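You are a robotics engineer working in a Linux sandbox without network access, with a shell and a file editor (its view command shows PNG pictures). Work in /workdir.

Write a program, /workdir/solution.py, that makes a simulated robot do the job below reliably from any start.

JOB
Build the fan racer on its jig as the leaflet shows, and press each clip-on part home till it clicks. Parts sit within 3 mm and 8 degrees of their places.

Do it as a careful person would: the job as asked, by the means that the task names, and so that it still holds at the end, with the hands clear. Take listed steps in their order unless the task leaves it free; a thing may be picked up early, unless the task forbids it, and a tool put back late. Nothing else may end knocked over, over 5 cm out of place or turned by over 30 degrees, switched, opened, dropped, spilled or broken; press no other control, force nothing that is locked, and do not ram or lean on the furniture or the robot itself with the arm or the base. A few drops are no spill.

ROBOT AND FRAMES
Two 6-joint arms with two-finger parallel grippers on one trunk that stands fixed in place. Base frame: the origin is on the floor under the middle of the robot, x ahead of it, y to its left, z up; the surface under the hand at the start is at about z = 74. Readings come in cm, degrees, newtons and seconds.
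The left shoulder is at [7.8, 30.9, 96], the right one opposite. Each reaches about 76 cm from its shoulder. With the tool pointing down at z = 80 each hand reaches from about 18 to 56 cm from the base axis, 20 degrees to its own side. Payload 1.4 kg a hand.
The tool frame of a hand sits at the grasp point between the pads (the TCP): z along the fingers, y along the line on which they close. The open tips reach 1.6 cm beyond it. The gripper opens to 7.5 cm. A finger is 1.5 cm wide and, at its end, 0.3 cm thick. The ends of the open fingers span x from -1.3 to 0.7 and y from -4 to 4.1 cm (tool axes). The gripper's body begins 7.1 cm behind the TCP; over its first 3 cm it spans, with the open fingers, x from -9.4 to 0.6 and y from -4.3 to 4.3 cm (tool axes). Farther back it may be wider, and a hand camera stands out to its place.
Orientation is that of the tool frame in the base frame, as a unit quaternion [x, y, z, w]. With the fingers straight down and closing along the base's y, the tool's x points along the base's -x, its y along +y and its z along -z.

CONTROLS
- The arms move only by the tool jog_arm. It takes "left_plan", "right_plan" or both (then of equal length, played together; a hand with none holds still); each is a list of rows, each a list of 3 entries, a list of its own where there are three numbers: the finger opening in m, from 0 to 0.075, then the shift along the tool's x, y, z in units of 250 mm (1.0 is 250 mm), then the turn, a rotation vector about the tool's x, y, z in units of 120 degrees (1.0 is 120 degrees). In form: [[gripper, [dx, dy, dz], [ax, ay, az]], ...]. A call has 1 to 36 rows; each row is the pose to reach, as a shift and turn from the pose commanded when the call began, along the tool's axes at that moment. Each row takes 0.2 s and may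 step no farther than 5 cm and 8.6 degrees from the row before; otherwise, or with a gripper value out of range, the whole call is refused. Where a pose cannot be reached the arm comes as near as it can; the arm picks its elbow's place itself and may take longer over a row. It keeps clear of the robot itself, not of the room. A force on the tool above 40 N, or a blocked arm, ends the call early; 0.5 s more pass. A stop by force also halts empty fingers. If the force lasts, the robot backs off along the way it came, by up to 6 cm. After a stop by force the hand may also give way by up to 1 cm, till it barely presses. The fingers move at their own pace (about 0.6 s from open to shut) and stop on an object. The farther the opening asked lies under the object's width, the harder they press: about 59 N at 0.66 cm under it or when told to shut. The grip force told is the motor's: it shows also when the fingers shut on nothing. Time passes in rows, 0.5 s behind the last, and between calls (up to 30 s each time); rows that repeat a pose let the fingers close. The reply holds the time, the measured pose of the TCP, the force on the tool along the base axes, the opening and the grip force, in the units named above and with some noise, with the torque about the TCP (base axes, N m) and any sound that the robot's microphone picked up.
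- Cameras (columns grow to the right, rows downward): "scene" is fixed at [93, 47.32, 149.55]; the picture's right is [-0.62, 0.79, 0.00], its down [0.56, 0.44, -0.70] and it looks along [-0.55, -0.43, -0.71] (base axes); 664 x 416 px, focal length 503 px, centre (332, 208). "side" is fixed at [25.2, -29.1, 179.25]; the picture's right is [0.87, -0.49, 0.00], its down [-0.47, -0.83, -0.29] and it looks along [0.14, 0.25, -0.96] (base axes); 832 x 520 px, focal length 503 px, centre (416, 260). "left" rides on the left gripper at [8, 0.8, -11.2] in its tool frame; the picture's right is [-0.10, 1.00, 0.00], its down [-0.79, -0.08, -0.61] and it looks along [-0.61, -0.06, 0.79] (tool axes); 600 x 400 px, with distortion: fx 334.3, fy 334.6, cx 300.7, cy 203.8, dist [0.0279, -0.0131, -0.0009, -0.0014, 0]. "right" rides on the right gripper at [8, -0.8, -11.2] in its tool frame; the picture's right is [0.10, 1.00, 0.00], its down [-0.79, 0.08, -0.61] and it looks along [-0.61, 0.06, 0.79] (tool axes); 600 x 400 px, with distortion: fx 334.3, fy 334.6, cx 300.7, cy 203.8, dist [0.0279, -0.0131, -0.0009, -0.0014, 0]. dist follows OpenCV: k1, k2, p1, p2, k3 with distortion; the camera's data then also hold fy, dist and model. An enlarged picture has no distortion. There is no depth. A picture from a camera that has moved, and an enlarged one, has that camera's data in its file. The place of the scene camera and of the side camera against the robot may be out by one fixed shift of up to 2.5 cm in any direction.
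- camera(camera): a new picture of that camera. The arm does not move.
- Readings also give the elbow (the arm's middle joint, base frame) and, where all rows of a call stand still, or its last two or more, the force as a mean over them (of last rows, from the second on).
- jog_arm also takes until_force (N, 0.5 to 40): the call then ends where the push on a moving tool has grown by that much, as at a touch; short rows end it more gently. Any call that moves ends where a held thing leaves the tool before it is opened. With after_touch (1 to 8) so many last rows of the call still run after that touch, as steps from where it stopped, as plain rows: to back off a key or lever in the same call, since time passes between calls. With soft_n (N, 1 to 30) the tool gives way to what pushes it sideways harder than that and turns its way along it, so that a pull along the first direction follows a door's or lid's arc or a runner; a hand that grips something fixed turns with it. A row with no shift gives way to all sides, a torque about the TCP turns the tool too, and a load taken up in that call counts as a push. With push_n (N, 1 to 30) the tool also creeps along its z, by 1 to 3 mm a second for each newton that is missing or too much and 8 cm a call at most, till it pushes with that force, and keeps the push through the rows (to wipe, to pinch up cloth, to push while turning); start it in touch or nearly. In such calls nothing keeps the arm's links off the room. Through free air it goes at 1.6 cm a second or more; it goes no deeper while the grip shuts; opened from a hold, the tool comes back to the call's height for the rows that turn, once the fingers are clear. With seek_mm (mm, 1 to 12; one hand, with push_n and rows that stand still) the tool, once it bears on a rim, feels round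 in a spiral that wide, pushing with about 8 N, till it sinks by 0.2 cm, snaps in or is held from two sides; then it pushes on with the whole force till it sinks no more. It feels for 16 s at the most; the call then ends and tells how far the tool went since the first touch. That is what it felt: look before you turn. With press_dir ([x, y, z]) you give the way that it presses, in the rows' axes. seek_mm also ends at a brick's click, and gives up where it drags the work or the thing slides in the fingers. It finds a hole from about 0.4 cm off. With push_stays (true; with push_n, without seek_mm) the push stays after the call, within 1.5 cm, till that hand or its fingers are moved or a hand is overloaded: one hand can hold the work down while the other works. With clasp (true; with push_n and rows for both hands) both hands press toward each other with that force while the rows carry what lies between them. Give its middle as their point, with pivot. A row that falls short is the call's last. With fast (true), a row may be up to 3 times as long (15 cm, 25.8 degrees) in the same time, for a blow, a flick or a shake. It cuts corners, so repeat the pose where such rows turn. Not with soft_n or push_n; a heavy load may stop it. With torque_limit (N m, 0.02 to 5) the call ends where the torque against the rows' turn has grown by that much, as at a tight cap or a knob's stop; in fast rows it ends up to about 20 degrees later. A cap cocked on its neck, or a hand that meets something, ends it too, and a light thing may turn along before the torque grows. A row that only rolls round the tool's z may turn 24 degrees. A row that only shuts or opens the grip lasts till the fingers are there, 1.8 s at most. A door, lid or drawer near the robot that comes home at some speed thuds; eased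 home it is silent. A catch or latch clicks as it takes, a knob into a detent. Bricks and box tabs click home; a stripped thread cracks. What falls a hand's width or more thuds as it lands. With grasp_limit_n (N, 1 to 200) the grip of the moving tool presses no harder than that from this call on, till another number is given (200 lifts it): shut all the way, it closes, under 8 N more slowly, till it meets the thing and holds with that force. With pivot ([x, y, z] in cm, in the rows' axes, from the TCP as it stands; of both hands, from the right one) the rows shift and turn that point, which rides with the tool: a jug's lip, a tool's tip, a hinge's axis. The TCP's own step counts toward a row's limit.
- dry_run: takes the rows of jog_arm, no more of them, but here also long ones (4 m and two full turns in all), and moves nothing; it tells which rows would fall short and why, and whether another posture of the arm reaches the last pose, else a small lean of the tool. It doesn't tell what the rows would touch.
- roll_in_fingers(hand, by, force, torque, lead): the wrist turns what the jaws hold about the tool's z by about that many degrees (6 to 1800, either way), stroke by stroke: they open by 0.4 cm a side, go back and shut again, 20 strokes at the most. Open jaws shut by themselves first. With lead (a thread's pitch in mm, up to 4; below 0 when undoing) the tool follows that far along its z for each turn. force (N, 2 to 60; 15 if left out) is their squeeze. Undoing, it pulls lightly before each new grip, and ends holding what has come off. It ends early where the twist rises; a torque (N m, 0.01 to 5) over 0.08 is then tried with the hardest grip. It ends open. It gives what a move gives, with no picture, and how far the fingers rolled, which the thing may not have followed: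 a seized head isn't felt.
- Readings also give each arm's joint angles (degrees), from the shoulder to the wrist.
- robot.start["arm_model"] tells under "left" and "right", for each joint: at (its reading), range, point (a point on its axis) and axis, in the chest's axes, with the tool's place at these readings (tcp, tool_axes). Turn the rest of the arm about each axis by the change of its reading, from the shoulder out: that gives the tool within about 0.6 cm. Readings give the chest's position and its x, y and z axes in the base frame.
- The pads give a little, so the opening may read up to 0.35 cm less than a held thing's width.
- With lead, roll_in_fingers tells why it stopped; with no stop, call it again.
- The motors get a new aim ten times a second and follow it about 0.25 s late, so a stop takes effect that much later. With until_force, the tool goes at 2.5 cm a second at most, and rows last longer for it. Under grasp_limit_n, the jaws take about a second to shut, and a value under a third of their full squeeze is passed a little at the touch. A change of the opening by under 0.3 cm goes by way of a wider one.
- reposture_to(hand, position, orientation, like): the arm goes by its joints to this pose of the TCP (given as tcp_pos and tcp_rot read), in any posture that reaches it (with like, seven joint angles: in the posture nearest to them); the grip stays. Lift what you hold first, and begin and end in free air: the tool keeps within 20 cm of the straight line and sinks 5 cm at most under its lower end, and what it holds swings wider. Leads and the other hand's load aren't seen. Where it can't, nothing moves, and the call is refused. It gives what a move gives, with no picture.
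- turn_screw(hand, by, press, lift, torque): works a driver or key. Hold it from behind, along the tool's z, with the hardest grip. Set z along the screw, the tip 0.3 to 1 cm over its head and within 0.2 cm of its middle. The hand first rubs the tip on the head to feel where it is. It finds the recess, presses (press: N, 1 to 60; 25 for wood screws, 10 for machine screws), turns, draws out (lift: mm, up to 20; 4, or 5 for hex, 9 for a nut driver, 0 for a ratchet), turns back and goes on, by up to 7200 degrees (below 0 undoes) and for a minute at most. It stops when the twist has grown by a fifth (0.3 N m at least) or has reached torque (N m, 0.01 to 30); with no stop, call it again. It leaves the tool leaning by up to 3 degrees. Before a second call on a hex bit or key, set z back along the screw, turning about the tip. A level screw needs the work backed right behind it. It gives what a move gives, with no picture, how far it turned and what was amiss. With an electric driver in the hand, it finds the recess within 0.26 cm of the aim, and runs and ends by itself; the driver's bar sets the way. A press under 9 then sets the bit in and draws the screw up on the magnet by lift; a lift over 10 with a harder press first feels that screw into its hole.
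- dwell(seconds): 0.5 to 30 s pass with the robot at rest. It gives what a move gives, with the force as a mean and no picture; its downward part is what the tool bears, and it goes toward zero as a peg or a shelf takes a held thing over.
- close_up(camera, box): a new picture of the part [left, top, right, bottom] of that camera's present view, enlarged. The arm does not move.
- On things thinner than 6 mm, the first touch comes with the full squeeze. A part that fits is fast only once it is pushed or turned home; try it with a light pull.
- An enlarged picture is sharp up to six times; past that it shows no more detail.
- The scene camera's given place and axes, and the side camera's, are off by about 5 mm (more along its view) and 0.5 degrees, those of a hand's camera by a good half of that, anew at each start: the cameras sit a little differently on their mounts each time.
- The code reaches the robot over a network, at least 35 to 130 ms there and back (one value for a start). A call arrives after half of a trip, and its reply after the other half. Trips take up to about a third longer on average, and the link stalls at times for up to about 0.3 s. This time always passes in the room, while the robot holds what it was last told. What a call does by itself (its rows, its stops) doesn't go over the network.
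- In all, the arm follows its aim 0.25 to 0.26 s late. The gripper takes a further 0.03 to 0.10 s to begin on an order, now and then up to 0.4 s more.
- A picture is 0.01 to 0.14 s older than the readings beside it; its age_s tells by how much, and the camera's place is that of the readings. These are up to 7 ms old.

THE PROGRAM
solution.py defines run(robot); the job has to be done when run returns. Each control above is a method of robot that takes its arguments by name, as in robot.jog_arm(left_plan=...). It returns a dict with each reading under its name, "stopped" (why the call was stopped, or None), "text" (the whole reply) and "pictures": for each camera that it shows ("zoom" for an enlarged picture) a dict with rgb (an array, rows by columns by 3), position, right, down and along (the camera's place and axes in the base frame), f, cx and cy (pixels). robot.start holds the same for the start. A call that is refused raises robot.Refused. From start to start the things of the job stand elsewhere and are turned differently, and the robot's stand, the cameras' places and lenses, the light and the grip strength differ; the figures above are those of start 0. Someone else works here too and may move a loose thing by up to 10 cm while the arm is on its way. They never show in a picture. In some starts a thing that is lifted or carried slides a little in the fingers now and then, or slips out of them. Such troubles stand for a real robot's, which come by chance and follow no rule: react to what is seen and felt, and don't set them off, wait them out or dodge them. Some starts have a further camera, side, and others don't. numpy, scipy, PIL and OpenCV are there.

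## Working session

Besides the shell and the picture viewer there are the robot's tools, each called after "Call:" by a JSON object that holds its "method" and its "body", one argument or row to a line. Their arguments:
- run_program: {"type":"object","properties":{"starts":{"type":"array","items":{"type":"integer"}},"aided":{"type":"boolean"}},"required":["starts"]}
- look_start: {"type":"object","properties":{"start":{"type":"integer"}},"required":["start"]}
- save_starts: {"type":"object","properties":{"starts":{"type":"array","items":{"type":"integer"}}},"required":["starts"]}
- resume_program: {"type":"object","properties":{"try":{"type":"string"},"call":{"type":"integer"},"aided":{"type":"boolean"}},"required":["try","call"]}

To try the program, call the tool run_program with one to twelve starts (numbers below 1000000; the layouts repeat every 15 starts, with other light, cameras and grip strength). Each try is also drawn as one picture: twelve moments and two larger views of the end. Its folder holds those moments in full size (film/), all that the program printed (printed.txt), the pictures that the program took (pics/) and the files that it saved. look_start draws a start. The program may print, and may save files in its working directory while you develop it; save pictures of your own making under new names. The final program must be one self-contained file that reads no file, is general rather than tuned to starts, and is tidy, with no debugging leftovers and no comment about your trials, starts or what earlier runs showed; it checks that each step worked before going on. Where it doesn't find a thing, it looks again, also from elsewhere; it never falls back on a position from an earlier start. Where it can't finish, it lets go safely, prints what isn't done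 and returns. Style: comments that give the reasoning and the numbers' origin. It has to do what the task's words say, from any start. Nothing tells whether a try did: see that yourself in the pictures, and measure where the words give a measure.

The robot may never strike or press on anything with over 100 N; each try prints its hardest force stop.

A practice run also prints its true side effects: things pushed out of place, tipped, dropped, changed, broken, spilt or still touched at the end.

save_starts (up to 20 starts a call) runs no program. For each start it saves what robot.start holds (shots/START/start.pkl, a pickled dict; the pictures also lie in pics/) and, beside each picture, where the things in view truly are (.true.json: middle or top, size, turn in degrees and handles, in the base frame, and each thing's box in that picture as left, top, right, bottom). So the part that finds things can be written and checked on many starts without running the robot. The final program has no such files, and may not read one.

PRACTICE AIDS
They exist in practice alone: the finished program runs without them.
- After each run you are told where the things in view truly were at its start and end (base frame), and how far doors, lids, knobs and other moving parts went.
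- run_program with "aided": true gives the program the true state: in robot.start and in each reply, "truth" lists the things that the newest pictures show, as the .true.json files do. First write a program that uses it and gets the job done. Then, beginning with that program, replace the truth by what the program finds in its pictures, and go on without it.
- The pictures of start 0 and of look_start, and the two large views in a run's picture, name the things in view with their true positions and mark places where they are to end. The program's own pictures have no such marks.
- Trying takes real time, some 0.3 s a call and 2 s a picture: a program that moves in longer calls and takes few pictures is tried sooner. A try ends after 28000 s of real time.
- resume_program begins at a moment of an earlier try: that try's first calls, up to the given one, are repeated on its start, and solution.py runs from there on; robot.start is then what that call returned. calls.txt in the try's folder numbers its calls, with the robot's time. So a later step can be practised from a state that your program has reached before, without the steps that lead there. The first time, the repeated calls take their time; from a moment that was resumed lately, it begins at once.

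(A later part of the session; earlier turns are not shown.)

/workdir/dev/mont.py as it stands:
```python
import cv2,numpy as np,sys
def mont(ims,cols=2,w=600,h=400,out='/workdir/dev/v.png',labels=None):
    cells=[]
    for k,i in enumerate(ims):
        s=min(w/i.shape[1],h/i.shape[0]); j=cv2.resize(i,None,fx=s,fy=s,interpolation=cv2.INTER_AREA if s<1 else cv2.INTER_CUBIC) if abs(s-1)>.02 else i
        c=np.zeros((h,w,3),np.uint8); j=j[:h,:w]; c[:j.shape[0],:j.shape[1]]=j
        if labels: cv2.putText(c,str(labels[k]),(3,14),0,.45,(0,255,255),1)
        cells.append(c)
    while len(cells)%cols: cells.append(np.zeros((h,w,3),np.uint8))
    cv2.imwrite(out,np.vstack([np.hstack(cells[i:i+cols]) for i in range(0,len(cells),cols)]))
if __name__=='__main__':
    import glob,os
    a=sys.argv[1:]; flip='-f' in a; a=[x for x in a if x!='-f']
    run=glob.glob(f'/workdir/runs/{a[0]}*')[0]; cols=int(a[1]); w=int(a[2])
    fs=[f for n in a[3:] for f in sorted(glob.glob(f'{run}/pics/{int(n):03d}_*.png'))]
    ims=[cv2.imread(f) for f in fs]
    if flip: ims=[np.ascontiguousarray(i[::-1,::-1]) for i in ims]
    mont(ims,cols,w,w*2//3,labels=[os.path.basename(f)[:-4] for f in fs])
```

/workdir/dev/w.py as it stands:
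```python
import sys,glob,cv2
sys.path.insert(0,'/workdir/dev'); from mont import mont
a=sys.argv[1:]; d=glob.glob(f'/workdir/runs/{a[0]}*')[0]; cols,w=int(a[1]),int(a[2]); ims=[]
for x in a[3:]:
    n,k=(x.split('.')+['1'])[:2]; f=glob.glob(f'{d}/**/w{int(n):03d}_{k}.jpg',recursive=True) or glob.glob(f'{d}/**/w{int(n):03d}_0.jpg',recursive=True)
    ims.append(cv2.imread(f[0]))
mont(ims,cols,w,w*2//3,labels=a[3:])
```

Call:
{"method": "run_program", "body": {
  "starts": [2,9,5,10],
  "aided": true
}}

```text
start 2: the program ran to its end; ended at 353 s after 285 calls; force stops 0; side effects: none; picture: runs/014_start2/film.png
truly, at the start (base frame, cm): racer wheel set middle [38.0, 39.9, 76.6], turned 179.0 degrees; racer wheel set middle [53.2, 38.2, 76.6], turned 127.0 degrees; racer battery middle [31.7, -19.3, 76.0], turned -121.0 degrees; racer motor middle [55.5, -30.8, 76.6], turned -180.0 degrees; axle keeper middle [38.8, 30.0, 75.9], turned -76.0 degrees; axle keeper middle [43.8, 32.2, 75.9], turned 29.0 degrees; bumper middle [27.5, 15.8, 75.0], turned -10.0 degrees; marker lamp middle [44.3, 37.9, 74.9], turned -167.0 degrees; marker lamp middle [31.1, 8.9, 76.1], turned -170.0 degrees; battery strap middle [43.1, 5.4, 76.3], turned 155.0 degrees; power jumper middle [57.8, -4.3, 76.2], turned 67.0 degrees; motor pylon middle [58.9, 3.6, 77.2], turned 97.0 degrees; motor clamp middle [32.4, -1.4, 76.7], turned 43.0 degrees; pink propeller middle [46.2, -30.0, 76.7], turned -90.0 degrees; fan guard middle [45.0, -22.0, 79.4], turned -90.0 degrees; tail fin middle [60.1, -34.3, 78.9], turned -92.0 degrees
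truly, at the end (base frame, cm): racer wheel set middle [38.0, 40.0, 76.6], turned 179.0 degrees; racer wheel set middle [53.2, 38.2, 76.6], turned 127.0 degrees; racer battery middle [31.7, -19.3, 76.0], turned -121.0 degrees; racer motor middle [42.0, 3.6, 76.6], turned -95.0 degrees; axle keeper middle [38.8, 30.0, 75.9], turned -76.0 degrees; axle keeper middle [43.8, 32.2, 75.9], turned 29.0 degrees; bumper middle [27.5, 15.8, 75.0], turned -10.0 degrees; marker lamp middle [44.3, 37.9, 74.9], turned -167.0 degrees; marker lamp middle [31.1, 8.9, 76.1], turned -170.0 degrees; battery strap middle [40.9, 7.5, 76.3], turned 74.0 degrees; power jumper middle [57.8, -4.3, 76.2], turned 67.0 degrees; motor pylon middle [42.9, -2.1, 77.0], turned 16.0 degrees; motor clamp middle [37.3, -0.1, 76.1], turned -138.0 degrees; pink propeller middle [36.0, 5.8, 75.7], turned -104.0 degrees; fan guard middle [50.0, -10.0, 80.8], turned -90.0 degrees; tail fin middle [55.0, -12.3, 76.5], turned -88.0 degrees
 0.02,0.22,0.28 shot 26 27
  END motor 0.65 4.8,6.0,0.4° 0.19,-0.05,0.26 t 146.4 shot 28
take clamp right cost 3.2 w 4.20 room 0.5 weak 1.2 tilt 18
  sup 0.67 0.66 0.58 off 0.04 width 4.1 F 58.8 moved [0.1  0.66] in hand 0.1,0.6,0.4° 0.13,0.02,0.12
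  goal room 0.2 spin 0.0
  over: off 0.09 seen -0.3,-0.1,-0.1° -0.07,0.04,1.17
  held [0.52 0.   0.18 0.53 0.02 0.24]
   [heard: pop t=189]
  SEEK 18.4 s  ['st touch: [0.05, -0.01, -0.04]']
  after 0.42 0.1,0.7,-1.1° -0.08,0.08,0.35 shot 35 36
   [heard: snap t=190]
   [heard: pop t=193]
  PUSH30 None 0.39 1.3,2.0,-2.6° -0.18,0.15,0.30 shot 37
   [heard: pop t=195]
  END clamp 0.65 3.4,3.2,-1.6° -0.06,0.03,0.32 t 197.5 shot 38
take guard right cost 4.5 w 1.18 room 0.5 weak 2.0 tilt 12
  sup 0.64 0.63 0.69 off 0.03 width 1.08 F 38.6 moved [0.03 0.97] in hand -0.5,-0.6,0.4° -0.00,0.19,0.24
  aside 0.07166478714308776
  set down 0.56 0.1,0.1,0.3° -0.11,-0.02,-0.00
take propeller right cost 7.6 w 5.50 room 0.5 weak 2.0 tilt 44
  sup 0.68 0.66 0.53 off 0.07 width 5.4 F 58.8 moved [0.05 0.32] in hand -0.1,0.7,0.3° 0.05,-0.11,-0.10
  goal room 0.5 spin 100.0
  over: off 0.06 seen -0.3,-0.3,-0.1° -0.06,0.05,1.17
  held [0.4  0.08 0.66 0.38 0.03 0.51]
   [heard: snap t=262]
  SEEK 10.0 s  ['rst touch: [-1.13, 6.79, 2.23]']
  after 0.44 2.2,4.8,0.9° -0.83,2.46,-6.90 shot 50 51
   [heard: pop t=265]
  END propeller 0.03 1.2,5.4,2.1° -0.82,2.52,-6.93 t 266.6 shot 52
take fin right cost 6.2 w 3.28 room 0.5 weak 2.7 tilt 18
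  sup 0.76 0.79 0.75 off 0.08 width 3.2 F 59.2 moved [0.23 0.35] in hand -0.7,-0.1,-0.4° 0.02,-0.09,0.11
  goal room 0.5 spin 0.0
  over: off 0.05 seen -0.0,-0.2,0.4° 0.02,-0.03,0.98
  held [0.64 0.01 0.41 0.62 0.02 0.16]
  SEEK 17.8 s  ['rst touch: [0.0, -0.04, -0.08]']
  after 0.59 4.9,2.2,-0.6° -0.09,0.31,0.90 shot 59 60
  PUSH30 None 0.21 13.2,4.6,0.1° -0.50,5.54,-1.34 shot 61
  END fin 0.08 14.1,8.1,-1.4° -0.89,5.35,-1.40 t 319.6 shot 62
take guard right cost 4.5 w 1.18 room 0.5 weak 2.0 tilt 12
  sup 0.39 0.39 0.47 off 0.08 width 1.04 F 40.8 moved [0.03 1.14] in hand -0.7,0.4,-0.5° 0.02,0.11,0.03
  goal room 0.5 spin 0.0
  over: off 0.06 seen -0.6,0.0,0.1° 0.01,-0.07,1.04
  held [0.68 0.08 1.28 0.59 0.08 0.26]
   [heard: snap t=348]
  SEEK 3.5 s : it sank and bears again, or is held fro ['rst touch: [-0.03, 0.0, -0.07]']
  after 0.57 -2.5,-0.0,-0.0° 0.05,-0.27,0.16 shot 69 70
  END guard 0.72 -4.2,-0.2,-0.6° 0.07,-0.38,0.15 t 352.5 shot 71

start 9: the program ran to its end; ended at 301 s after 255 calls; force stops 0; side effects: none; picture: runs/014_start9/film.png
truly, at the start (base frame, cm): racer wheel set middle [58.3, 8.2, 77.1], turned -40.0 degrees; racer wheel set middle [47.3, 34.4, 76.6], turned 163.0 degrees; racer battery middle [34.9, -10.5, 76.0], turned -94.0 degrees; racer motor middle [55.5, -35.8, 76.6], turned -180.0 degrees; axle keeper middle [28.0, 31.5, 75.4], turned 147.0 degrees; axle keeper middle [59.4, -12.4, 75.9], turned 139.0 degrees; bumper middle [30.9, 10.9, 76.2], turned -34.0 degrees; marker lamp middle [53.0, 20.9, 76.1], turned -30.0 degrees; marker lamp middle [57.0, 29.2, 76.1], turned -81.0 degrees; battery strap middle [29.6, 2.7, 75.8], turned -117.0 degrees; power jumper middle [40.3, -32.3, 76.2], turned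 -130.0 degrees; motor pylon middle [58.7, -28.0, 77.2], turned -36.0 degrees; motor clamp middle [50.5, -20.2, 76.7], turned 89.0 degrees; pink propeller middle [46.2, -35.0, 76.7], turned -90.0 degrees; fan guard middle [45.0, -27.0, 79.4], turned -90.0 degrees; tail fin middle [30.9, -19.6, 78.9], turned -46.0 degrees
truly, at the end (base frame, cm): racer wheel set middle [58.3, 8.2, 77.1], turned -40.0 degrees; racer wheel set middle [47.3, 34.4, 76.6], turned 163.0 degrees; racer battery middle [34.9, -10.5, 76.0], turned -94.0 degrees; racer motor middle [55.5, -36.0, 76.6], turned -180.0 degrees; axle keeper middle [27.9, 31.4, 75.4], turned 148.0 degrees; axle keeper middle [59.4, -12.4, 75.9], turned 139.0 degrees; bumper middle [30.9, 10.9, 76.2], turned -34.0 degrees; marker lamp middle [53.0, 20.9, 76.1], turned -30.0 degrees; marker lamp middle [57.0, 29.2, 76.1], turned -81.0 degrees; battery strap middle [29.6, 2.7, 75.8], turned -117.0 degrees; power jumper middle [40.3, -32.3, 76.2], turned -130.0 degrees; motor pylon middle [52.0, -5.0, 79.2], turned 93.0 degrees; motor clamp middle [51.1, -2.6, 78.4], turned -87.0 degrees; pink propeller middle [52.7, 0.4, 78.0], turned 123.0 degrees; fan guard middle [50.0, -15.0, 80.8], turned -90.0 degrees; tail fin middle [51.4, -22.1, 76.9], turned -78.0 degrees
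° 0.29,-0.11,-0.06
TROUBLE missed 18
take clamp right cost 3.0 w 4.20 room 0.5 weak 1.4 tilt 6
  sup 0.53 0.66 0.59 off 0.11 width 4.14 F 58.5 moved [0.05 0.41] in hand 0.2,-0.6,0.1° 0.04,-0.01,0.23
  goal room 0.3 spin 180.0
  over: off 0.03 seen 0.1,0.5,0.1° -0.00,-0.12,1.21
  over: off 0.02 seen 0.1,0.2,0.2° -0.06,-0.12,1.31
  over: off 0.05 seen 0.2,0.1,-0.0° -0.02,-0.10,1.05
  held [0.55 0.02 0.57 0.53 0.02 0.58]
   [heard: snap, pop t=132]
  SEEK 18.2 s  ['rst touch: [0.03, 0.01, -0.09]']
  after 0.58 -0.2,0.1,0.8° -0.02,-0.04,0.16 shot 27 28
  END clamp 0.66 -0.3,0.6,0.6° -0.03,-0.04,0.18 t 135.8 shot 29
take guard right cost 4.4 w 1.18 room 0.5 weak 2.0 tilt 12
  sup 0.57 0.66 0.61 off 0.08 width 1.02 F 59.0 moved [0.07 0.79] in hand -0.7,0.3,-0.3° 0.02,-0.07,-0.01
  aside 0.07348678662334279
  set down 0.68 -0.2,0.0,0.1° 0.08,-0.27,-0.00
take propeller right cost 7.3 w 5.50 room 0.5 weak 2.0 tilt 36
  sup 0.68 0.66 0.54 off 0.10 width 5.4 F 57.9 moved [0.05 0.37] in hand 0.0,-0.4,0.1° -0.00,0.02,0.11
  goal room 0.5 spin -110.0
  over: off 0.06 seen 0.4,-0.2,-0.1° -0.05,0.04,1.31
  held [0.26 0.08 0.44 0.27 0.02 0.09]
  SEEK 11.4 s  ['rst touch: [-0.04, 6.57, 2.46]']
  after 0.32 0.1,-1.6,-2.1° 0.75,-2.37,-7.08 shot 41 42
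  PUSH30 None 0.4 0.5,0.7,-1.3° 0.50,-2.80,-13.98 shot 43
  END propeller 0.01 -0.1,1.1,-4.0° 0.47,-2.70,-14.00 t 206.9 shot 44
take fin right cost 2.4 w 0.20 room 0.5 weak 1.1 tilt 0
  sup 0.61 0.64 0.67 off 0.11 width 0.15 F 59.3 moved [0.07 1.19] in hand -0.6,-0.3,-0.5° -0.08,0.05,0.17
  goal room 0.5 spin 0.0
  over: off 0.05 seen 0.0,-0.2,-0.1° 0.10,0.06,1.00
  over: off 0.04 seen -0.1,-0.1,0.1° -0.02,0.04,1.04
  held [0.72 0.03 0.6  0.68 0.02 0.11]
  SEEK 18.3 s  ['irst touch: [0.01, -0.06, 0.0]']
  after 0.66 2.0,-0.8,0.0° 0.12,0.19,0.73 shot 52 53
  PUSH30 None 0.66 3.3,-1.9,0.0° 0.15,0.34,0.70 shot 54
  END fin 0.01 3.1,-1.9,0.6° 0.14,0.63,0.71 t 266.2 shot 55
take guard right cost 4.4 w 1.18 room 0.5 weak 1.9 tilt 12
  sup 0.63 0.68 0.63 off 0.09 width 1.14 F 38.8 moved [0.06 0.19] in hand 0.2,0.2,-0.1° 0.01,0.04,0.18
  goal room 0.5 spin 0.0
  over: off 0.04 seen -0.2,0.0,0.2° 0.01,0.00,1.07
  held [0.84 0.08 0.58 0.73 0.05 0.49]
   [heard: snap t=297]
  SEEK 3.4 s : it sank and bears again, or is held fro ['t touch: [-0.09, -0.04, -0.05]']
  after 0.66 -0.2,0.2,0.6° -0.00,-0.09,0.19 shot 62 63
  END guard 0.62 0.5,0.3,0.6° 0.00,-0.09,0.17 t 300.8 shot 64

start 5: the program ran to its end; ended at 328 s after 274 calls; force stops 1, the hardest at 40 N; side effects: none; picture: runs/014_start5/film.png
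truly, at the start (base frame, cm): racer wheel set middle [44.9, 8.7, 77.1], turned 37.0 degrees; racer wheel set middle [52.7, 41.1, 77.1], turned -98.0 degrees; racer battery middle [48.1, 20.0, 76.0], turned 106.0 degrees; racer motor middle [60.5, -25.8, 76.6], turned -180.0 degrees; axle keeper middle [32.8, 22.1, 75.3], turned 76.0 degrees; axle keeper middle [33.8, 15.7, 75.6], turned -138.0 degrees; bumper middle [37.3, 43.8, 75.6], turned 106.0 degrees; marker lamp middle [59.7, 14.9, 76.1], turned -97.0 degrees; marker lamp middle [48.6, -1.2, 76.1], turned -36.0 degrees; battery strap middle [44.6, -26.3, 76.3], turned 32.0 degrees; power jumper middle [63.1, -6.3, 76.2], turned -126.0 degrees; motor pylon middle [41.6, -16.9, 77.2], turned 132.0 degrees; motor clamp middle [37.5, -4.4, 76.7], turned -58.0 degrees; pink propeller middle [51.2, -25.0, 76.7], turned -90.0 degrees; fan guard middle [50.0, -17.0, 79.4], turned -90.0 degrees; tail fin middle [67.8, -21.8, 77.7], turned -140.0 degrees
truly, at the end (base frame, cm): racer wheel set middle [55.0, 14.1, 77.2], turned -90.0 degrees; racer wheel set middle [54.8, 3.0, 77.2], turned -91.0 degrees; racer battery middle [55.0, 9.6, 77.4], turned -90.0 degrees; racer motor middle [60.5, -25.8, 76.6], turned -180.0 degrees; axle keeper middle [32.8, 22.1, 75.3], turned 77.0 degrees; axle keeper middle [33.7, 15.7, 75.6], turned -139.0 degrees; bumper middle [37.4, 43.7, 75.0], turned 102.0 degrees; marker lamp middle [58.5, 18.5, 76.1], turned -88.0 degrees; marker lamp middle [53.2, 17.4, 77.5], turned -3.0 degrees; battery strap middle [55.1, 9.6, 77.7], turned 90.0 degrees; power jumper middle [63.1, -6.3, 76.2], turned -126.0 degrees; motor pylon middle [41.6, -16.9, 77.2], turned 132.0 degrees; motor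 clamp middle [37.5, -4.4, 76.7], turned -58.0 degrees; pink propeller middle [51.2, -25.0, 76.7], turned -90.0 degrees; fan guard middle [50.0, -17.0, 79.4], turned -90.0 degrees; tail fin middle [67.8, -21.8, 77.7], turned -140.0 degrees
 room 0.3 spin 0.0
  over: off 0.02 seen -0.3,0.6,0.2° -0.10,-0.01,0.91
  over: off 0.06 seen -0.2,0.9,-0.3° -0.09,-0.06,0.90
  over: off 0.04 seen 0.1,0.6,0.0° -0.02,0.02,0.92
  held [0.58 0.07 2.19 0.49 0.02 0.56]
  lowered 0.47 -3.5,-1.7,1.0° 0.02,-0.19,0.22 shot 31
  SEEK 19.3 s  ['rst touch: [0.01, -0.04, 0.13]']
  after 0.51 -2.1,-5.7,-0.4° 0.22,-0.17,0.38 shot 32 33
  END battery 0.52 -2.4,-6.1,0.2° 0.26,-0.14,0.42 t 146.9 shot 34
TROUBLE no grasp is within reach 34
take strap right cost 8.9 w 4.82 room 0.5 weak 2.0 tilt 48
  sup 0.48 0.42 0.33 off 0.10 width 4.77 F 55.5 moved [0.18 1.47] in hand -0.4,1.5,-0.1° 0.14,0.02,0.03
  set down 0.41 -0.1,-0.0,1.0° 0.07,0.20,0.01
take strap left cost 3.7 w 4.82 room 0.5 weak 1.4 tilt 12
  sup 0.42 0.49 0.42 off 0.14 width 4.83 F 46.1 moved [0.06 0.4 ] in hand -0.2,0.2,0.1° 0.04,0.00,0.02
  goal room 0.2 spin 0.0
  over: off 0.03 seen 0.0,0.2,0.1° -0.07,0.01,0.98
  held [0.48 0.02 0.45 0.52 0.03 0.17]
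   [heard: snap t=211]
  SEEK 4.0 s  it sank and bears again, or is held from ['rst touch: [0.02, 0.02, -0.06]']
  after 0.51 -0.6,0.5,-0.1° -0.01,0.01,0.02 shot 46 47
   [heard: pop t=216]
  END strap 0.54 0.3,0.9,-0.0° -0.03,-0.03,0.05 t 215.9 shot 48
take lamp left cost 11.5 w 1.50 room 0.1 weak 3.7 tilt 24
  sup 0.00 0.00 0.00 off 0.05 width 1.32 F 39.1 moved [0. 0.] in hand -0.9,0.4,0.3° -0.01,-0.24,-0.06
  goal room 0.5 spin 18.0
  over: off 0.07 seen 0.1,-0.3,0.0° 0.03,-0.04,0.98
  held [0.49 0.11 1.07 0.48 0.05 0.68]
  SEEK 19.7 s  ['first touch: [0.07, 0.0, 0.05]']
  after 0.41 4.2,-2.7,-0.1° 0.30,0.46,-1.30 shot 55 56
  PUSH30 stopped in row 11 (left hand): the force on the tool passed its limit at 40 N (the readings are from after the stop); the commanded pose is now the measured one 0.28 7.5,-3.7,-0.2° 0.54,2.09,-2.73 shot 57
  END lamp 0.04 7.7,-3.4,-0.1° 0.53,2.05,-2.82 t 266.7 shot 58
take lamp left cost 7.2 w 1.50 room 0.3 weak 3.2 tilt 12
  sup 0.56 0.53 0.32 off 0.09 width 1.35 F 39.0 moved [0.08 3.76] in hand 3.6,0.7,0.1° 0.00,-0.11,-0.06
  goal room 0.5 spin 72.0
  over: off 0.02 seen -1.0,-0.1,0.0° -0.03,-0.12,0.86
  over: off 0.04 seen -0.5,0.2,0.0° -0.01,-0.10,1.02
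  held [0.44 0.05 1.37 0.49 0.04 1.66]
  SEEK 19.4 s  [' first touch: [0.03, 0.0, 0.0]']
  after 0.51 1.5,0.5,-0.6° 0.10,-0.08,-0.96 shot 66 67
  PUSH30 None 0.52 6.0,-0.7,-1.6° 0.11,-0.03,-1.07 shot 68
  END lamp 0.51 -1.6,0.3,-1.5° 0.07,-0.03,-1.27 t 327.6 shot 69

start 10: the program ran to its end; ended at 327 s after 282 calls; force stops 0; side effects: none; picture: runs/014_start10/film.png
truly, at the start (base frame, cm): racer wheel set middle [57.9, 39.3, 77.1], turned -171.0 degrees; racer wheel set middle [46.0, 44.9, 76.5], turned -151.0 degrees; racer battery middle [58.1, -13.7, 76.0], turned -100.0 degrees; racer motor middle [60.5, -25.8, 76.6], turned -180.0 degrees; axle keeper middle [44.6, 29.9, 75.9], turned 157.0 degrees; axle keeper middle [36.9, 2.7, 75.9], turned 153.0 degrees; bumper middle [52.2, 41.2, 76.2], turned 10.0 degrees; marker lamp middle [36.2, 15.5, 76.1], turned 112.0 degrees; marker lamp middle [64.2, 1.1, 76.1], turned 42.0 degrees; battery strap middle [32.3, 36.9, 74.8], turned -177.0 degrees; power jumper middle [32.9, -17.6, 74.7], turned -27.0 degrees; motor pylon middle [36.2, -10.9, 77.2], turned 32.0 degrees; motor clamp middle [64.8, 8.2, 76.7], turned 106.0 degrees; pink propeller middle [51.2, -25.0, 76.7], turned -90.0 degrees; fan guard middle [50.0, -17.0, 79.4], turned -90.0 degrees; tail fin middle [46.4, -33.8, 77.7], turned 162.0 degrees
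truly, at the end (base frame, cm): racer wheel set middle [57.9, 39.3, 77.1], turned -171.0 degrees; racer wheel set middle [50.5, 49.0, 75.9], turned 33.0 degrees; racer battery middle [55.0, 9.6, 77.4], turned -90.0 degrees; racer motor middle [60.5, -25.8, 76.6], turned -180.0 degrees; axle keeper middle [55.1, 14.0, 77.4], turned -91.0 degrees; axle keeper middle [55.0, 3.0, 77.4], turned -90.0 degrees; bumper middle [55.1, 17.4, 77.6], turned -90.0 degrees; marker lamp middle [57.0, 17.4, 78.8], turned -55.0 degrees; marker lamp middle [53.2, 17.4, 78.8], turned 34.0 degrees; battery strap middle [32.3, 36.9, 74.8], turned -177.0 degrees; power jumper middle [32.9, -17.6, 74.7], turned -27.0 degrees; motor pylon middle [36.2, -10.9, 77.2], turned 32.0 degrees; motor clamp middle [64.8, 8.2, 76.7], turned 106.0 degrees; pink propeller middle [51.2, -25.0, 76.7], turned -90.0 degrees; fan guard middle [50.0, -17.0, 79.4], turned -90.0 degrees; tail fin middle [46.4, -33.8, 77.7], turned 162.0 degrees
r 0.77 -0.6,-0.1,0.4° 0.01,-0.08,-0.06 t 111.4 shot 25
take battery right cost 13.5 w 2.64 room 0.3 weak 2.1 tilt 18
  sup 0.77 0.79 0.76 off 0.12 width 2.49 F 58.7 moved [0.49 1.18] in hand -0.7,1.3,-0.3° 0.01,-0.01,0.17
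  set down 0.77 0.0,-0.0,-2.0° 0.16,-0.15,-0.01
take battery left cost 4.9 w 2.64 room 0.5 weak 1.7 tilt 30
  sup 0.66 0.60 0.57 off 0.08 width 2.51 F 58.1 moved [0.11 0.9 ] in hand 0.1,-0.3,0.6° -0.09,-0.03,0.13
  goal room 0.1 spin 0.0
  over: off 0.02 seen 0.1,0.2,1.7° -0.14,-0.03,1.18
  over: off 0.14 seen -0.2,0.1,-0.9° 0.12,-0.18,0.78
  over: off 0.10 seen -0.9,0.1,-0.7° 0.00,0.00,0.78
  held [0.43 0.06 0.85 0.5  0.06 1.04]
  lowered 0.56 0.5,-0.2,1.0° -0.05,0.02,0.03 shot 39
  END battery 0.43 0.4,-1.0,0.6° -0.09,-0.00,0.02 t 197.2 shot 40
take bumper left cost 4.8 w 5.78 room 0.5 weak 2.3 tilt 12
  sup 0.71 0.65 0.58 off 0.12 width 5.74 F 57.8 moved [0.07 0.78] in hand -0.4,-0.4,0.3° -0.15,0.01,-0.03
  goal room 0.5 spin 0.0
  over: off 0.02 seen -0.1,-0.3,0.1° 0.06,0.00,1.04
  held [0.54 0.02 0.46 0.53 0.   0.19]
  SEEK 3.7 s  it sank and bears again, or is held from ['rst touch: [-0.1, 0.07, -0.07]']
  after 0.53 -0.2,-0.7,0.1° -0.03,-0.09,0.07 shot 47 48
   [heard: snap t=230]
  PUSH30 None 0.51 0.4,-0.9,0.1° -0.01,0.03,0.06 shot 49
  END bumper 0.64 0.0,-0.9,0.1° -0.01,0.01,0.07 t 234.0 shot 50
take lamp left cost 8.0 w 1.50 room 0.3 weak 3.3 tilt 6
  sup 0.62 0.59 0.49 off 0.03 width 1.37 F 35.7 moved [0.01 1.54] in hand -0.1,-1.5,0.0° -0.02,-0.10,0.16
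  goal room 0.0 spin -90.0
  over: off 0.06 seen -0.3,0.2,-0.2° 0.05,-0.04,0.95
  held [0.4  0.02 0.15 0.3  0.03 0.35]
   [heard: snap, pop t=265]
  SEEK 5.2 s  it sank and bears again, or is held from ['t touch: [-0.06, -0.06, -0.04]']
  after 0.23 1.1,0.0,0.2° 0.06,-0.01,-0.01 shot 57 58
  END lamp 0.43 -7.3,2.2,0.3° 0.01,-0.09,0.39 t 269.3 shot 59
take lamp left cost 13.4 w 1.50 room 0.3 weak 3.6 tilt 42
  sup 0.54 0.44 0.41 off 0.04 width 1.35 F 36.9 moved [0.04 0.67] in hand 0.6,0.2,0.1° -0.01,-0.02,-0.15
  goal room 0.3 spin -36.0
  over: off 0.02 seen 1.1,-0.0,-0.2° -0.04,0.12,1.07
  over: off 0.03 seen 0.4,0.1,-0.2° 0.07,0.12,0.91
  over: off 0.02 seen 0.1,-0.2,0.1° -0.08,0.04,1.07
  held [0.4  0.02 0.32 0.42 0.07 1.27]
   [heard: snap t=321]
  SEEK 18.3 s  ['st touch: [0.12, -0.07, -0.11]']
  after 0.51 0.5,-2.0,-0.6° 0.05,0.40,-0.08 shot 68 69
  END lamp 0.47 4.5,-1.5,-0.5° 0.04,0.31,0.00 t 326.6 shot 70
```

```bash
cd /workdir; for s in 2 9; do echo == $s; grep -v '^$' runs/014_start$s/printed.txt | head -19 | cut -c1-200; done; echo == 5;  grep -v '^$' runs/014_start5/printed.txt | head -18 | cut -c1-200;  echo == 10;  grep -v '^$' runs/014_start10/printed.txt | head -22 | cut -c1-200
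```

```text
== 2
take pylon left cost 4.0 w 4.52 room 0.5 weak 1.3 tilt 30
  sup 0.55 0.55 0.41 off 0.06 width 4.46 F 59.1 moved [0.1  0.45] in hand 0.0,-0.5,0.1° -0.00,0.01,-0.04
  goal room 0.5 spin 0.0
  over: off 0.02 seen -0.4,0.3,-0.1° -0.10,0.09,0.91
  over: off 0.08 seen -0.4,0.4,0.2° -0.05,-0.04,1.11
  held [0.41 0.03 0.46 0.38 0.05 0.61]
   [heard: snap t=66]
  SEEK 4.4 s  it sank and bears again, or is held from ['irst touch: [0.0, 0.04, -0.08]']
  after 0.38 -0.2,0.0,0.2° 0.01,0.07,-0.03 shot 14 15
  END pylon 0.49 0.2,-0.1,0.1° -0.01,-0.04,0.04 t 69.5 shot 16
take motor right cost 4.5 w 3.77 room 0.5 weak 2.1 tilt 12
  sup 0.55 0.56 0.49 off 0.09 width 3.71 F 59.1 moved [0.08 1.1 ] in hand 0.1,0.9,0.3° 0.04,-0.03,0.02
  goal room 0.5 spin 0.0
  over: off 0.11 seen -0.5,-0.3,-0.4° 0.06,0.20,1.42
  over: off 0.11 seen -0.9,-0.3,-0.1° 0.10,0.02,1.32
  over: off 0.13 seen -0.6,-0.2,-0.0° 0.04,0.16,1.87
  held [0.71 0.01 0.4  0.6  0.03 0.34]
  lowered 0.58 0.0,0.5,0.3° 0.14,-0.04,0.49 shot 25
  SEEK 19.5 s  ['st touch: [0.03, -0.03, -0.28]']
== 9
take pylon right cost 3.5 w 4.52 room 0.5 weak 1.6 tilt 18
  sup 0.49 0.48 0.35 off 0.12 width 4.44 F 58.2 moved [0.19 0.56] in hand 0.3,-0.1,0.2° -0.01,-0.01,0.07
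  goal room 0.5 spin 180.0
  over: off 0.01 seen -0.0,0.1,-0.1° -0.00,-0.03,0.97
  held [0.49 0.03 0.46 0.39 0.03 0.19]
   [heard: snap t=52]
  SEEK 3.8 s : it sank and bears again, or is held fro ['t touch: [-0.04, -0.05, -0.05]']
  after 0.41 0.1,0.1,-0.1° -0.01,0.01,0.03 shot 13 14
  END pylon 0.54 -0.0,0.1,-0.1° -0.02,0.03,0.05 t 55.6 shot 15
take motor right cost 4.4 w 3.77 room 0.5 weak 2.1 tilt 12
  sup 0.55 0.54 0.49 off 0.09 width 4.23 F 59.1 moved [0.23 0.95] in hand 0.2,0.5,0.5° 0.29,-0.11,-0.06
TROUBLE missed 18
take clamp right cost 3.0 w 4.20 room 0.5 weak 1.4 tilt 6
  sup 0.53 0.66 0.59 off 0.11 width 4.14 F 58.5 moved [0.05 0.41] in hand 0.2,-0.6,0.1° 0.04,-0.01,0.23
  goal room 0.3 spin 180.0
  over: off 0.03 seen 0.1,0.5,0.1° -0.00,-0.12,1.21
  over: off 0.02 seen 0.1,0.2,0.2° -0.06,-0.12,1.31
  over: off 0.05 seen 0.2,0.1,-0.0° -0.02,-0.10,1.05
  held [0.55 0.02 0.57 0.53 0.02 0.58]
== 5
take wheels left cost 6.3 w 3.72 room 0.5 weak 2.8 tilt 12
  sup 0.45 0.40 0.39 off 0.05 width 3.66 F 55.5 moved [0.11 0.9 ] in hand 0.1,-1.1,0.2° -0.03,0.14,-0.06
  goal room 0.5 spin 0.0
  over: off 0.05 seen -0.0,0.4,-0.2° 0.06,-0.00,1.06
  held [0.59 0.05 0.47 0.55 0.06 0.25]
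  lowered 0.54 0.1,0.2,-0.1° 0.01,-0.05,-0.11 shot 13
  END wheels 0.53 1.1,2.1,-0.2° -0.01,-0.17,-0.10 t 56.1 shot 14
take wheels left cost 6.5 w 3.72 room 0.5 weak 2.8 tilt 18
  sup 0.49 0.44 0.45 off 0.06 width 3.66 F 54.8 moved [0.17 1.99] in hand -0.3,1.9,-0.1° 0.05,0.08,-0.10
  goal room 0.5 spin 0.0
  over: off 0.05 seen 0.3,-0.1,-0.1° -0.02,0.08,1.16
  held [0.48 0.04 0.32 0.54 0.07 0.47]
  lowered 0.48 -0.3,-0.3,-0.0° 0.08,0.06,-0.13 shot 21
  END wheels 0.49 0.5,-0.2,-0.0° 0.04,-0.27,0.02 t 82.0 shot 22
take battery left cost 4.8 w 2.64 room 0.5 weak 2.1 tilt 6
  sup 0.68 0.67 0.60 off 0.09 width 2.49 F 55.4 moved [0.05 1.1 ] in hand -1.3,0.4,0.7° -0.09,0.01,0.14
  goal room 0.3 spin 0.0
  over: off 0.02 seen -0.3,0.6,0.2° -0.10,-0.01,0.91
== 10
TROUBLE no grasp is within reach 6
TROUBLE no grasp is within reach 6
take keeper left cost 7.8 w 2.80 room 0.5 weak 3.1 tilt 6
  sup 0.85 0.88 0.90 off 0.07 width 2.7 F 57.7 moved [0.03 0.93] in hand 0.3,-1.2,-0.2° -0.03,0.02,0.08
  goal room 0.3 spin 180.0
  over: off 0.05 seen -0.2,0.1,-0.4° -0.06,-0.01,1.07
  held [0.87 0.07 0.5  0.7  0.02 0.2 ]
   [heard: snap t=62]
  SEEK 3.9 s  it sank and bears again, or is held from ['rst touch: [0.04, 0.04, -0.04]']
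  after 0.55 1.2,0.1,0.1° -0.02,0.05,0.02 shot 13 14
  END keeper 0.62 0.8,0.1,-0.6° -0.00,0.02,-0.02 t 66.3 shot 15
take keeper left cost 5.1 w 2.79 room 0.3 weak 1.7 tilt 24
  sup 0.62 0.56 0.48 off 0.13 width 2.72 F 57.8 moved [0.05 0.71] in hand -0.7,-0.5,0.3° 0.01,-0.04,0.14
  goal room 0.0 spin 180.0
  over: off 0.03 seen 0.2,-0.1,-0.1° 0.11,-0.04,1.18
  over: off 0.07 seen 0.1,-0.1,0.1° -0.06,-0.02,1.17
  held [0.74 0.03 1.23 0.6  0.02 0.33]
   [heard: snap t=107]
  SEEK 4.2 s  it sank and bears again, or is held from ['rst touch: [-0.01, 0.1, -0.04]']
  after 0.54 -1.2,0.0,-0.4° -0.01,-0.12,-0.08 shot 23 24
  END keeper 0.77 -0.6,-0.1,0.4° 0.01,-0.08,-0.06 t 111.4 shot 25
take battery right cost 13.5 w 2.64 room 0.3 weak 2.1 tilt 18
```

```bash
cd /workdir && python3 dev/w.py 014_start2 4 500 24 25 26 27.0 28 35 36.0 38 48 49 50 51.0; cp dev/v.png dev/v1.png; python3 dev/w.py 014_start9 4 500 18 27 28.0 29 51 52 53.0 54 61 62 63.0 64; cp dev/v.png dev/v2.png
```

```text
(no output)
```

View /workdir/dev/v1.png

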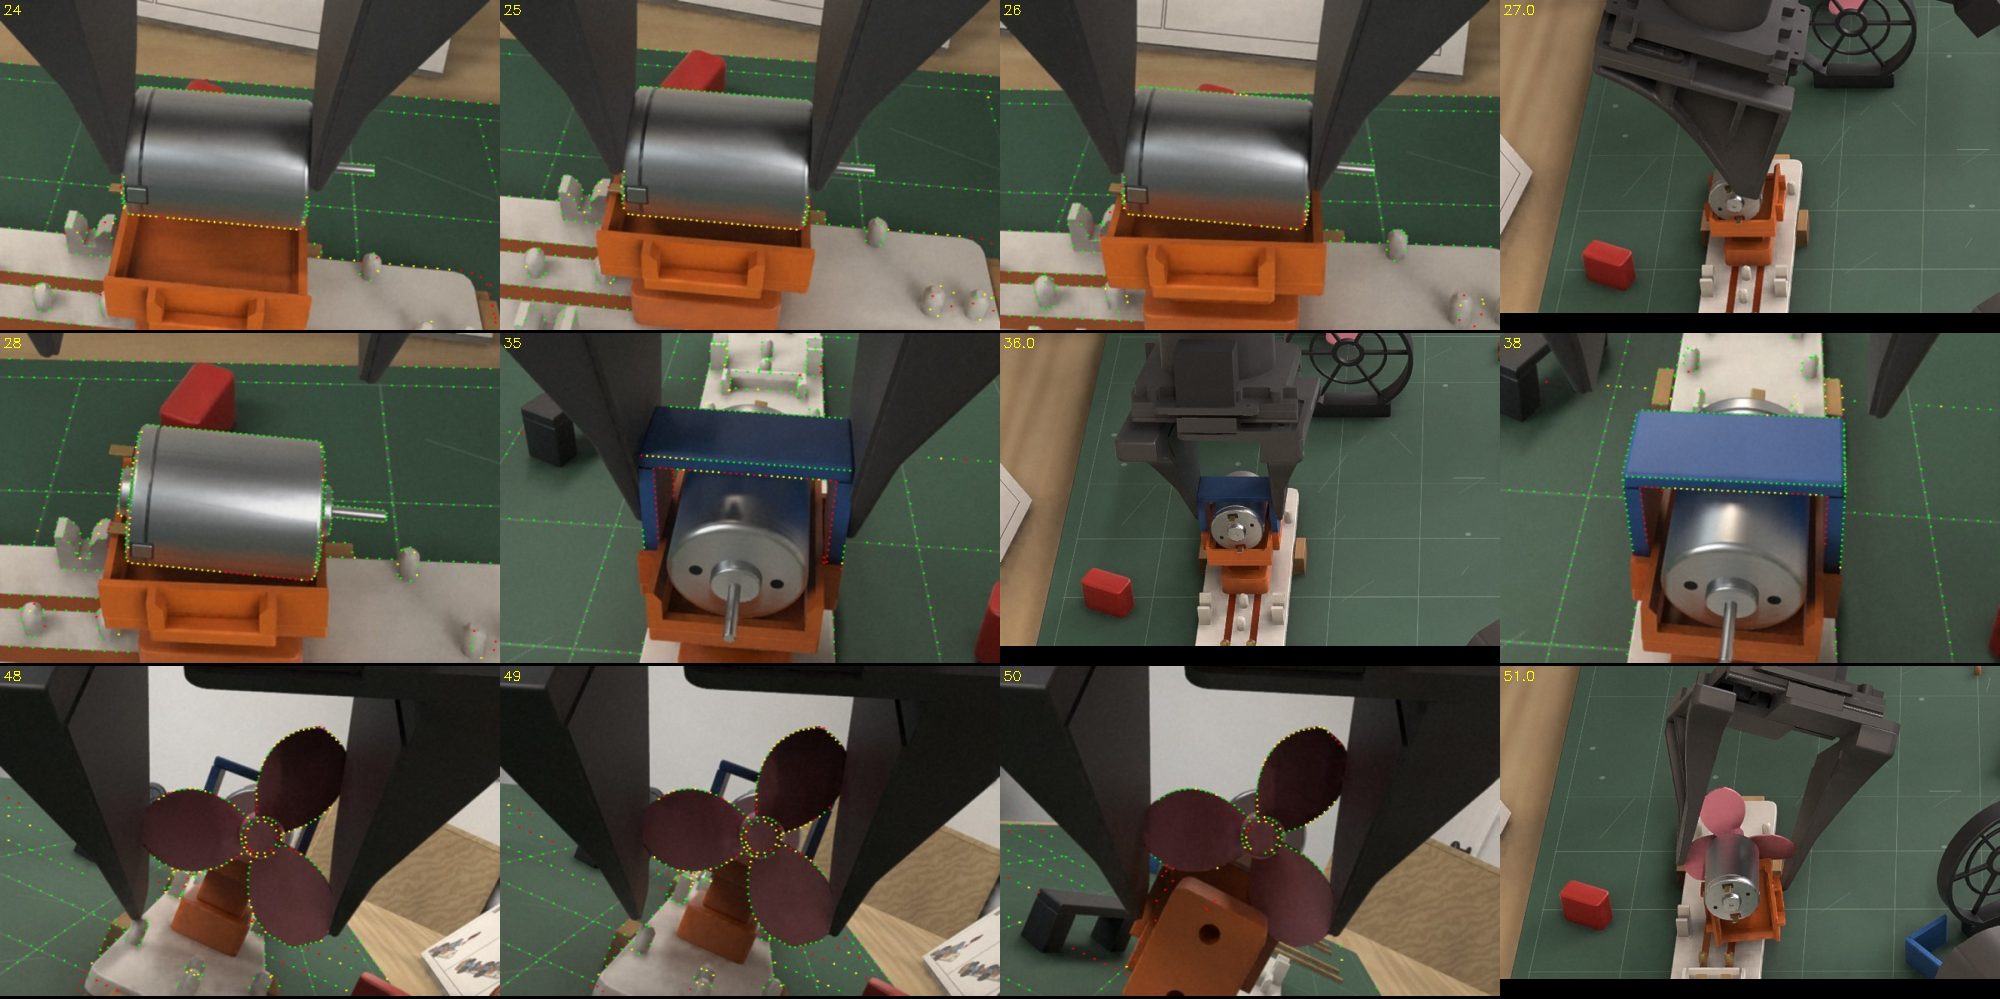

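View /workdir/dev/v2.png

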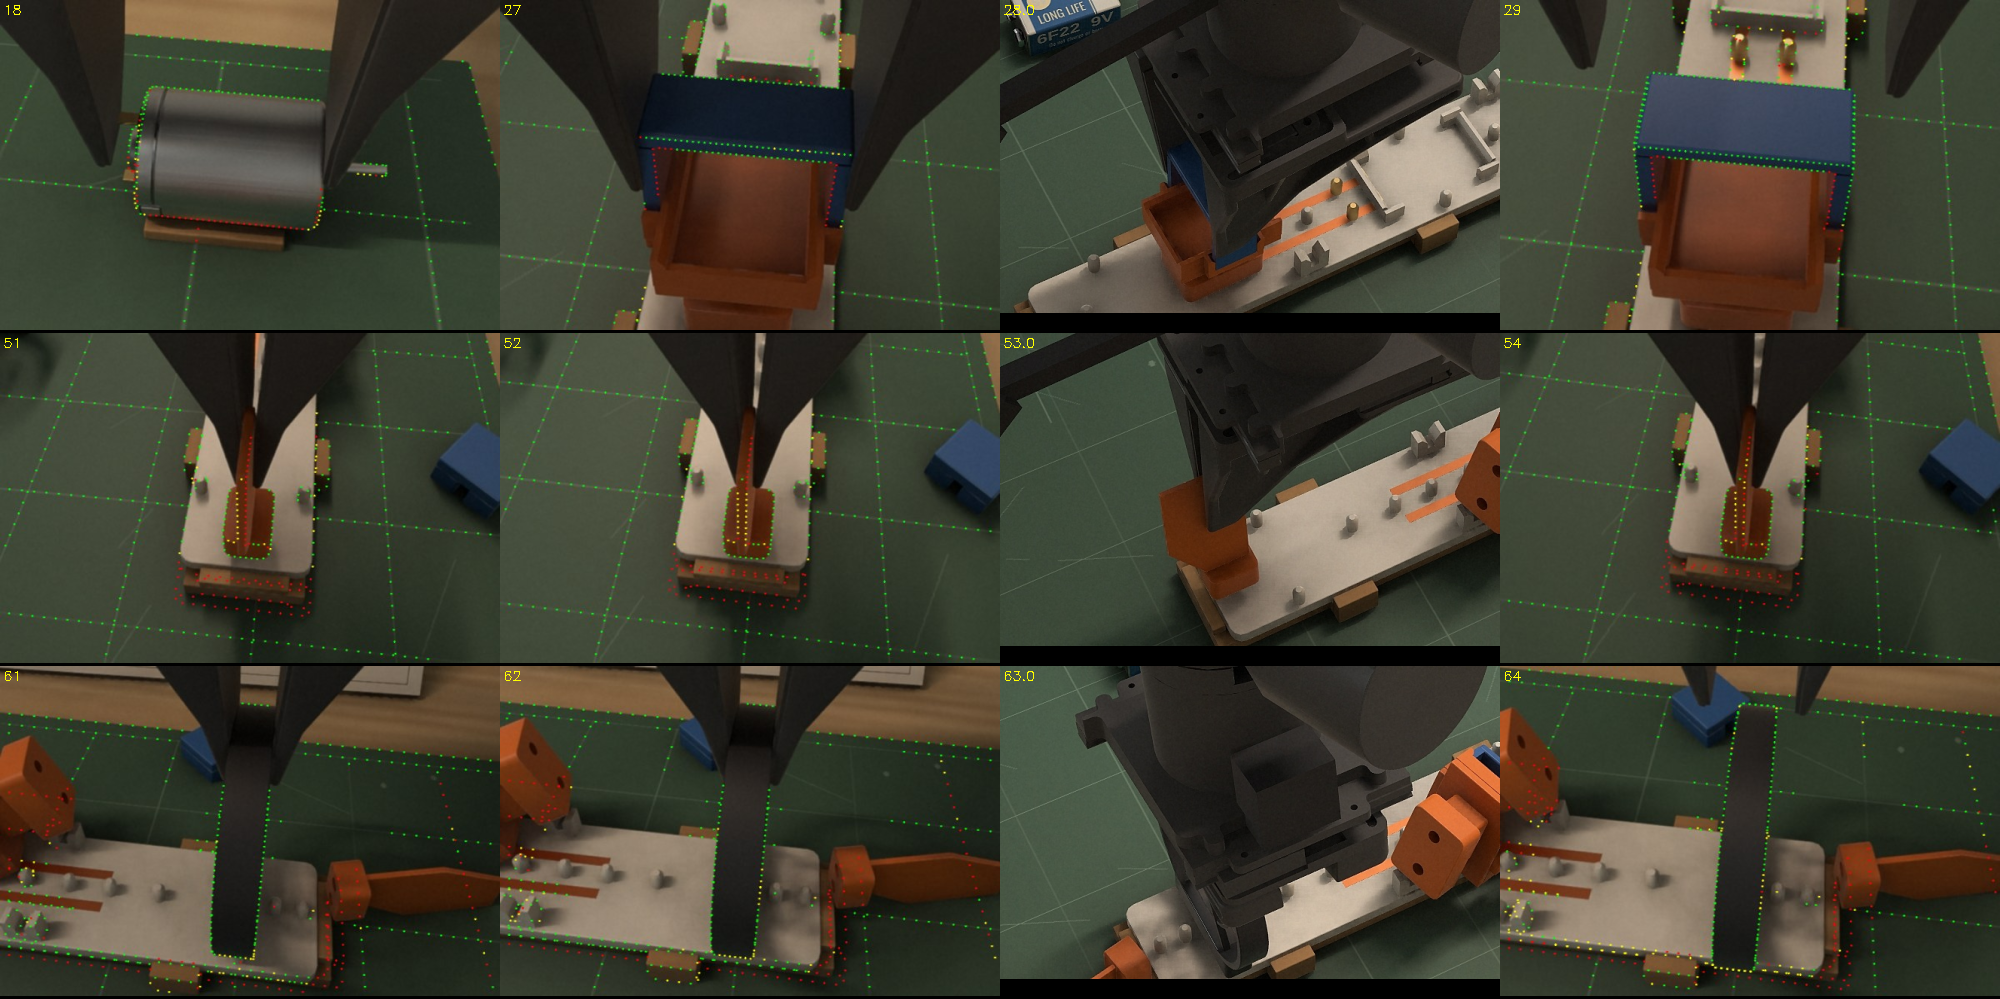

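```bash
cd /workdir && cat dev/e2.py dev/dv.py | cut -c1-260; ls runs/011_start0 runs/010_start0 runs/009_start0 | head -30; python3 dev/w.py 014_start10 4 500 56 57 58.0 59 67 68 69.0 70; cp dev/v.png dev/v1.png; python3 dev/w.py 014_start5 4 500 14 22 30 31 32 33.0 48 51
```

```text
def run(robot):
    A={s:Arm(robot,s) for s in ('left','right')}
    log=[]
    def both(Q,hold=0,tag='',n=1):
        kw={}
        for s,a in A.items():
            Ts=[fk(s,q[s]) for q in Q]+[fk(s,Q[-1][s])]*hold
            kw[s+'_plan']=[a.row(T) for T in Ts]; a.cmd=Ts[-1]
        r=robot.jog_arm(**kw); r.pop('pictures',None); log.append((tag,Q[-1],r)); return r
    def dw(t,Q,tag):
        r=robot.dwell(seconds=t); r.pop('pictures',None); log.append((tag,Q,r))
    for k,(x,y,z,tilt) in enumerate(((55,12,88,28),(38,22,88,0))):
        q0={}
        for s,sg in (('left',1),('right',-1)):
            T=pose(toolR(0,tilt),[x,sg*y,z]); 
            r=robot.reposture_to(hand=s,position=list(T[:3,3]),orientation=list(Rot.from_matrix(T[:3,:3]).as_quat())); A[s].cmd=T; q0[s]=ik(s,T)
            print(r['time'],np.round(ik(s,meas(r,s))-q0[s],2),np.round(meas(r,s)[:3,3]-T[:3,3],2))
            if k==0 and s=='left': print(r['text'])
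        dw(1,q0,'rest%d'%k)
        sgn=np.array([1,1,-1,1,1,1.])
        for d in list(np.arange(.25,2.1,.25))+list(np.arange(1.75,-2.1,-.25))+list(np.arange(-1.75,.1,.25)):
            Q={s:q0[s]+d*sgn for s in A}; both([Q],0,'tri%d'%k)
        for t in (.5,.5,1,3): dw(t,Q,'creep%d'%k)
        for d in (2,0,-2,0):
            Q={s:q0[s]+d*sgn for s in A}; both([Q],0,'big%d'%k)
            for t in (.5,1): dw(t,Q,'big%d'%k)
        for amp in (1.2,-1.2):
            Qs=[{s:q0[s]+amp*(1-i/12)*(-1)**(i//2)*sgn for s in A} for i in range(13)]; both(Qs,0,'dith%d'%k); dw(1,q0,'dith%d'%k)
    pickle.dump(log,open('log.pkl','wb'))
    t=time.time(); p=robot.close_up(camera='left',box=[0,0,600,400])['pictures']['zoom']; print(time.time()-t,p['rgb'].shape,p['f'],p['cx'],p['cy'],list(p))
    t=time.time(); p=robot.close_up(camera='left',box=[150,50,450,350])['pictures']['zoom']; print(time.time()-t,p['rgb'].shape,p['f'],p['cx'],p['cy'])
    t=time.time(); p=robot.camera(camera='left')['pictures']['left']; print(time.time()-t,p['rgb'].shape,p['f'],p['cx'],p['cy'])
    t=time.time(); p=robot.close_up(camera='scene',box=[0,0,332,208])['pictures']['zoom']; print(time.time()-t,p['rgb'].shape,p['f'],p['cx'],p['cy'])
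import sys,glob,pickle,cv2,numpy as np
sys.path.insert(0,'/workdir/dev')
from mont import mont
def load(run):
    d=glob.glob(f'/workdir/runs/{run}*')[0]; out=[]
    for f in sorted(glob.glob(d+'/**/d[0-9][0-9][0-9].pkl',recursive=True)):
        x=pickle.load(open(f,'rb'))
        for k,p in enumerate(x['pics']): p['rgb']=cv2.imread(f[:-4]+f'_{k}.png')[...,::-1].copy()
        out.append(x)
    return out
if __name__=='__main__':
    D=load(sys.argv[1])
    if len(sys.argv)==2: print([(i,x['tag'][-8:],x['cam'][:2]) for i,x in enumerate(D)])
    else:
        cols,w=int(sys.argv[2]),int(sys.argv[3]); ims=[];lab=[]
        for a in sys.argv[4:]:
            i,k=(a.split('.')+['-1'])[:2]; x=D[int(i)]; im=x['pics'][int(k)]['rgb'][...,::-1]
            if x['cam'] in('left','right'): im=im[::-1,::-1]
            ims.append(np.ascontiguousarray(im)); lab.append(a)
        mont(ims,cols,w,w*2//3,labels=lab)
runs/009_start0:
calls.txt
film
film.png
log.pkl
pics
printed.txt
solution.py

runs/010_start0:
calls.txt
film
film.png
pics
printed.txt
solution.py

runs/011_start0:
calls.txt
film
film.png
log.pkl
pics
printed.txt
solution.py
```

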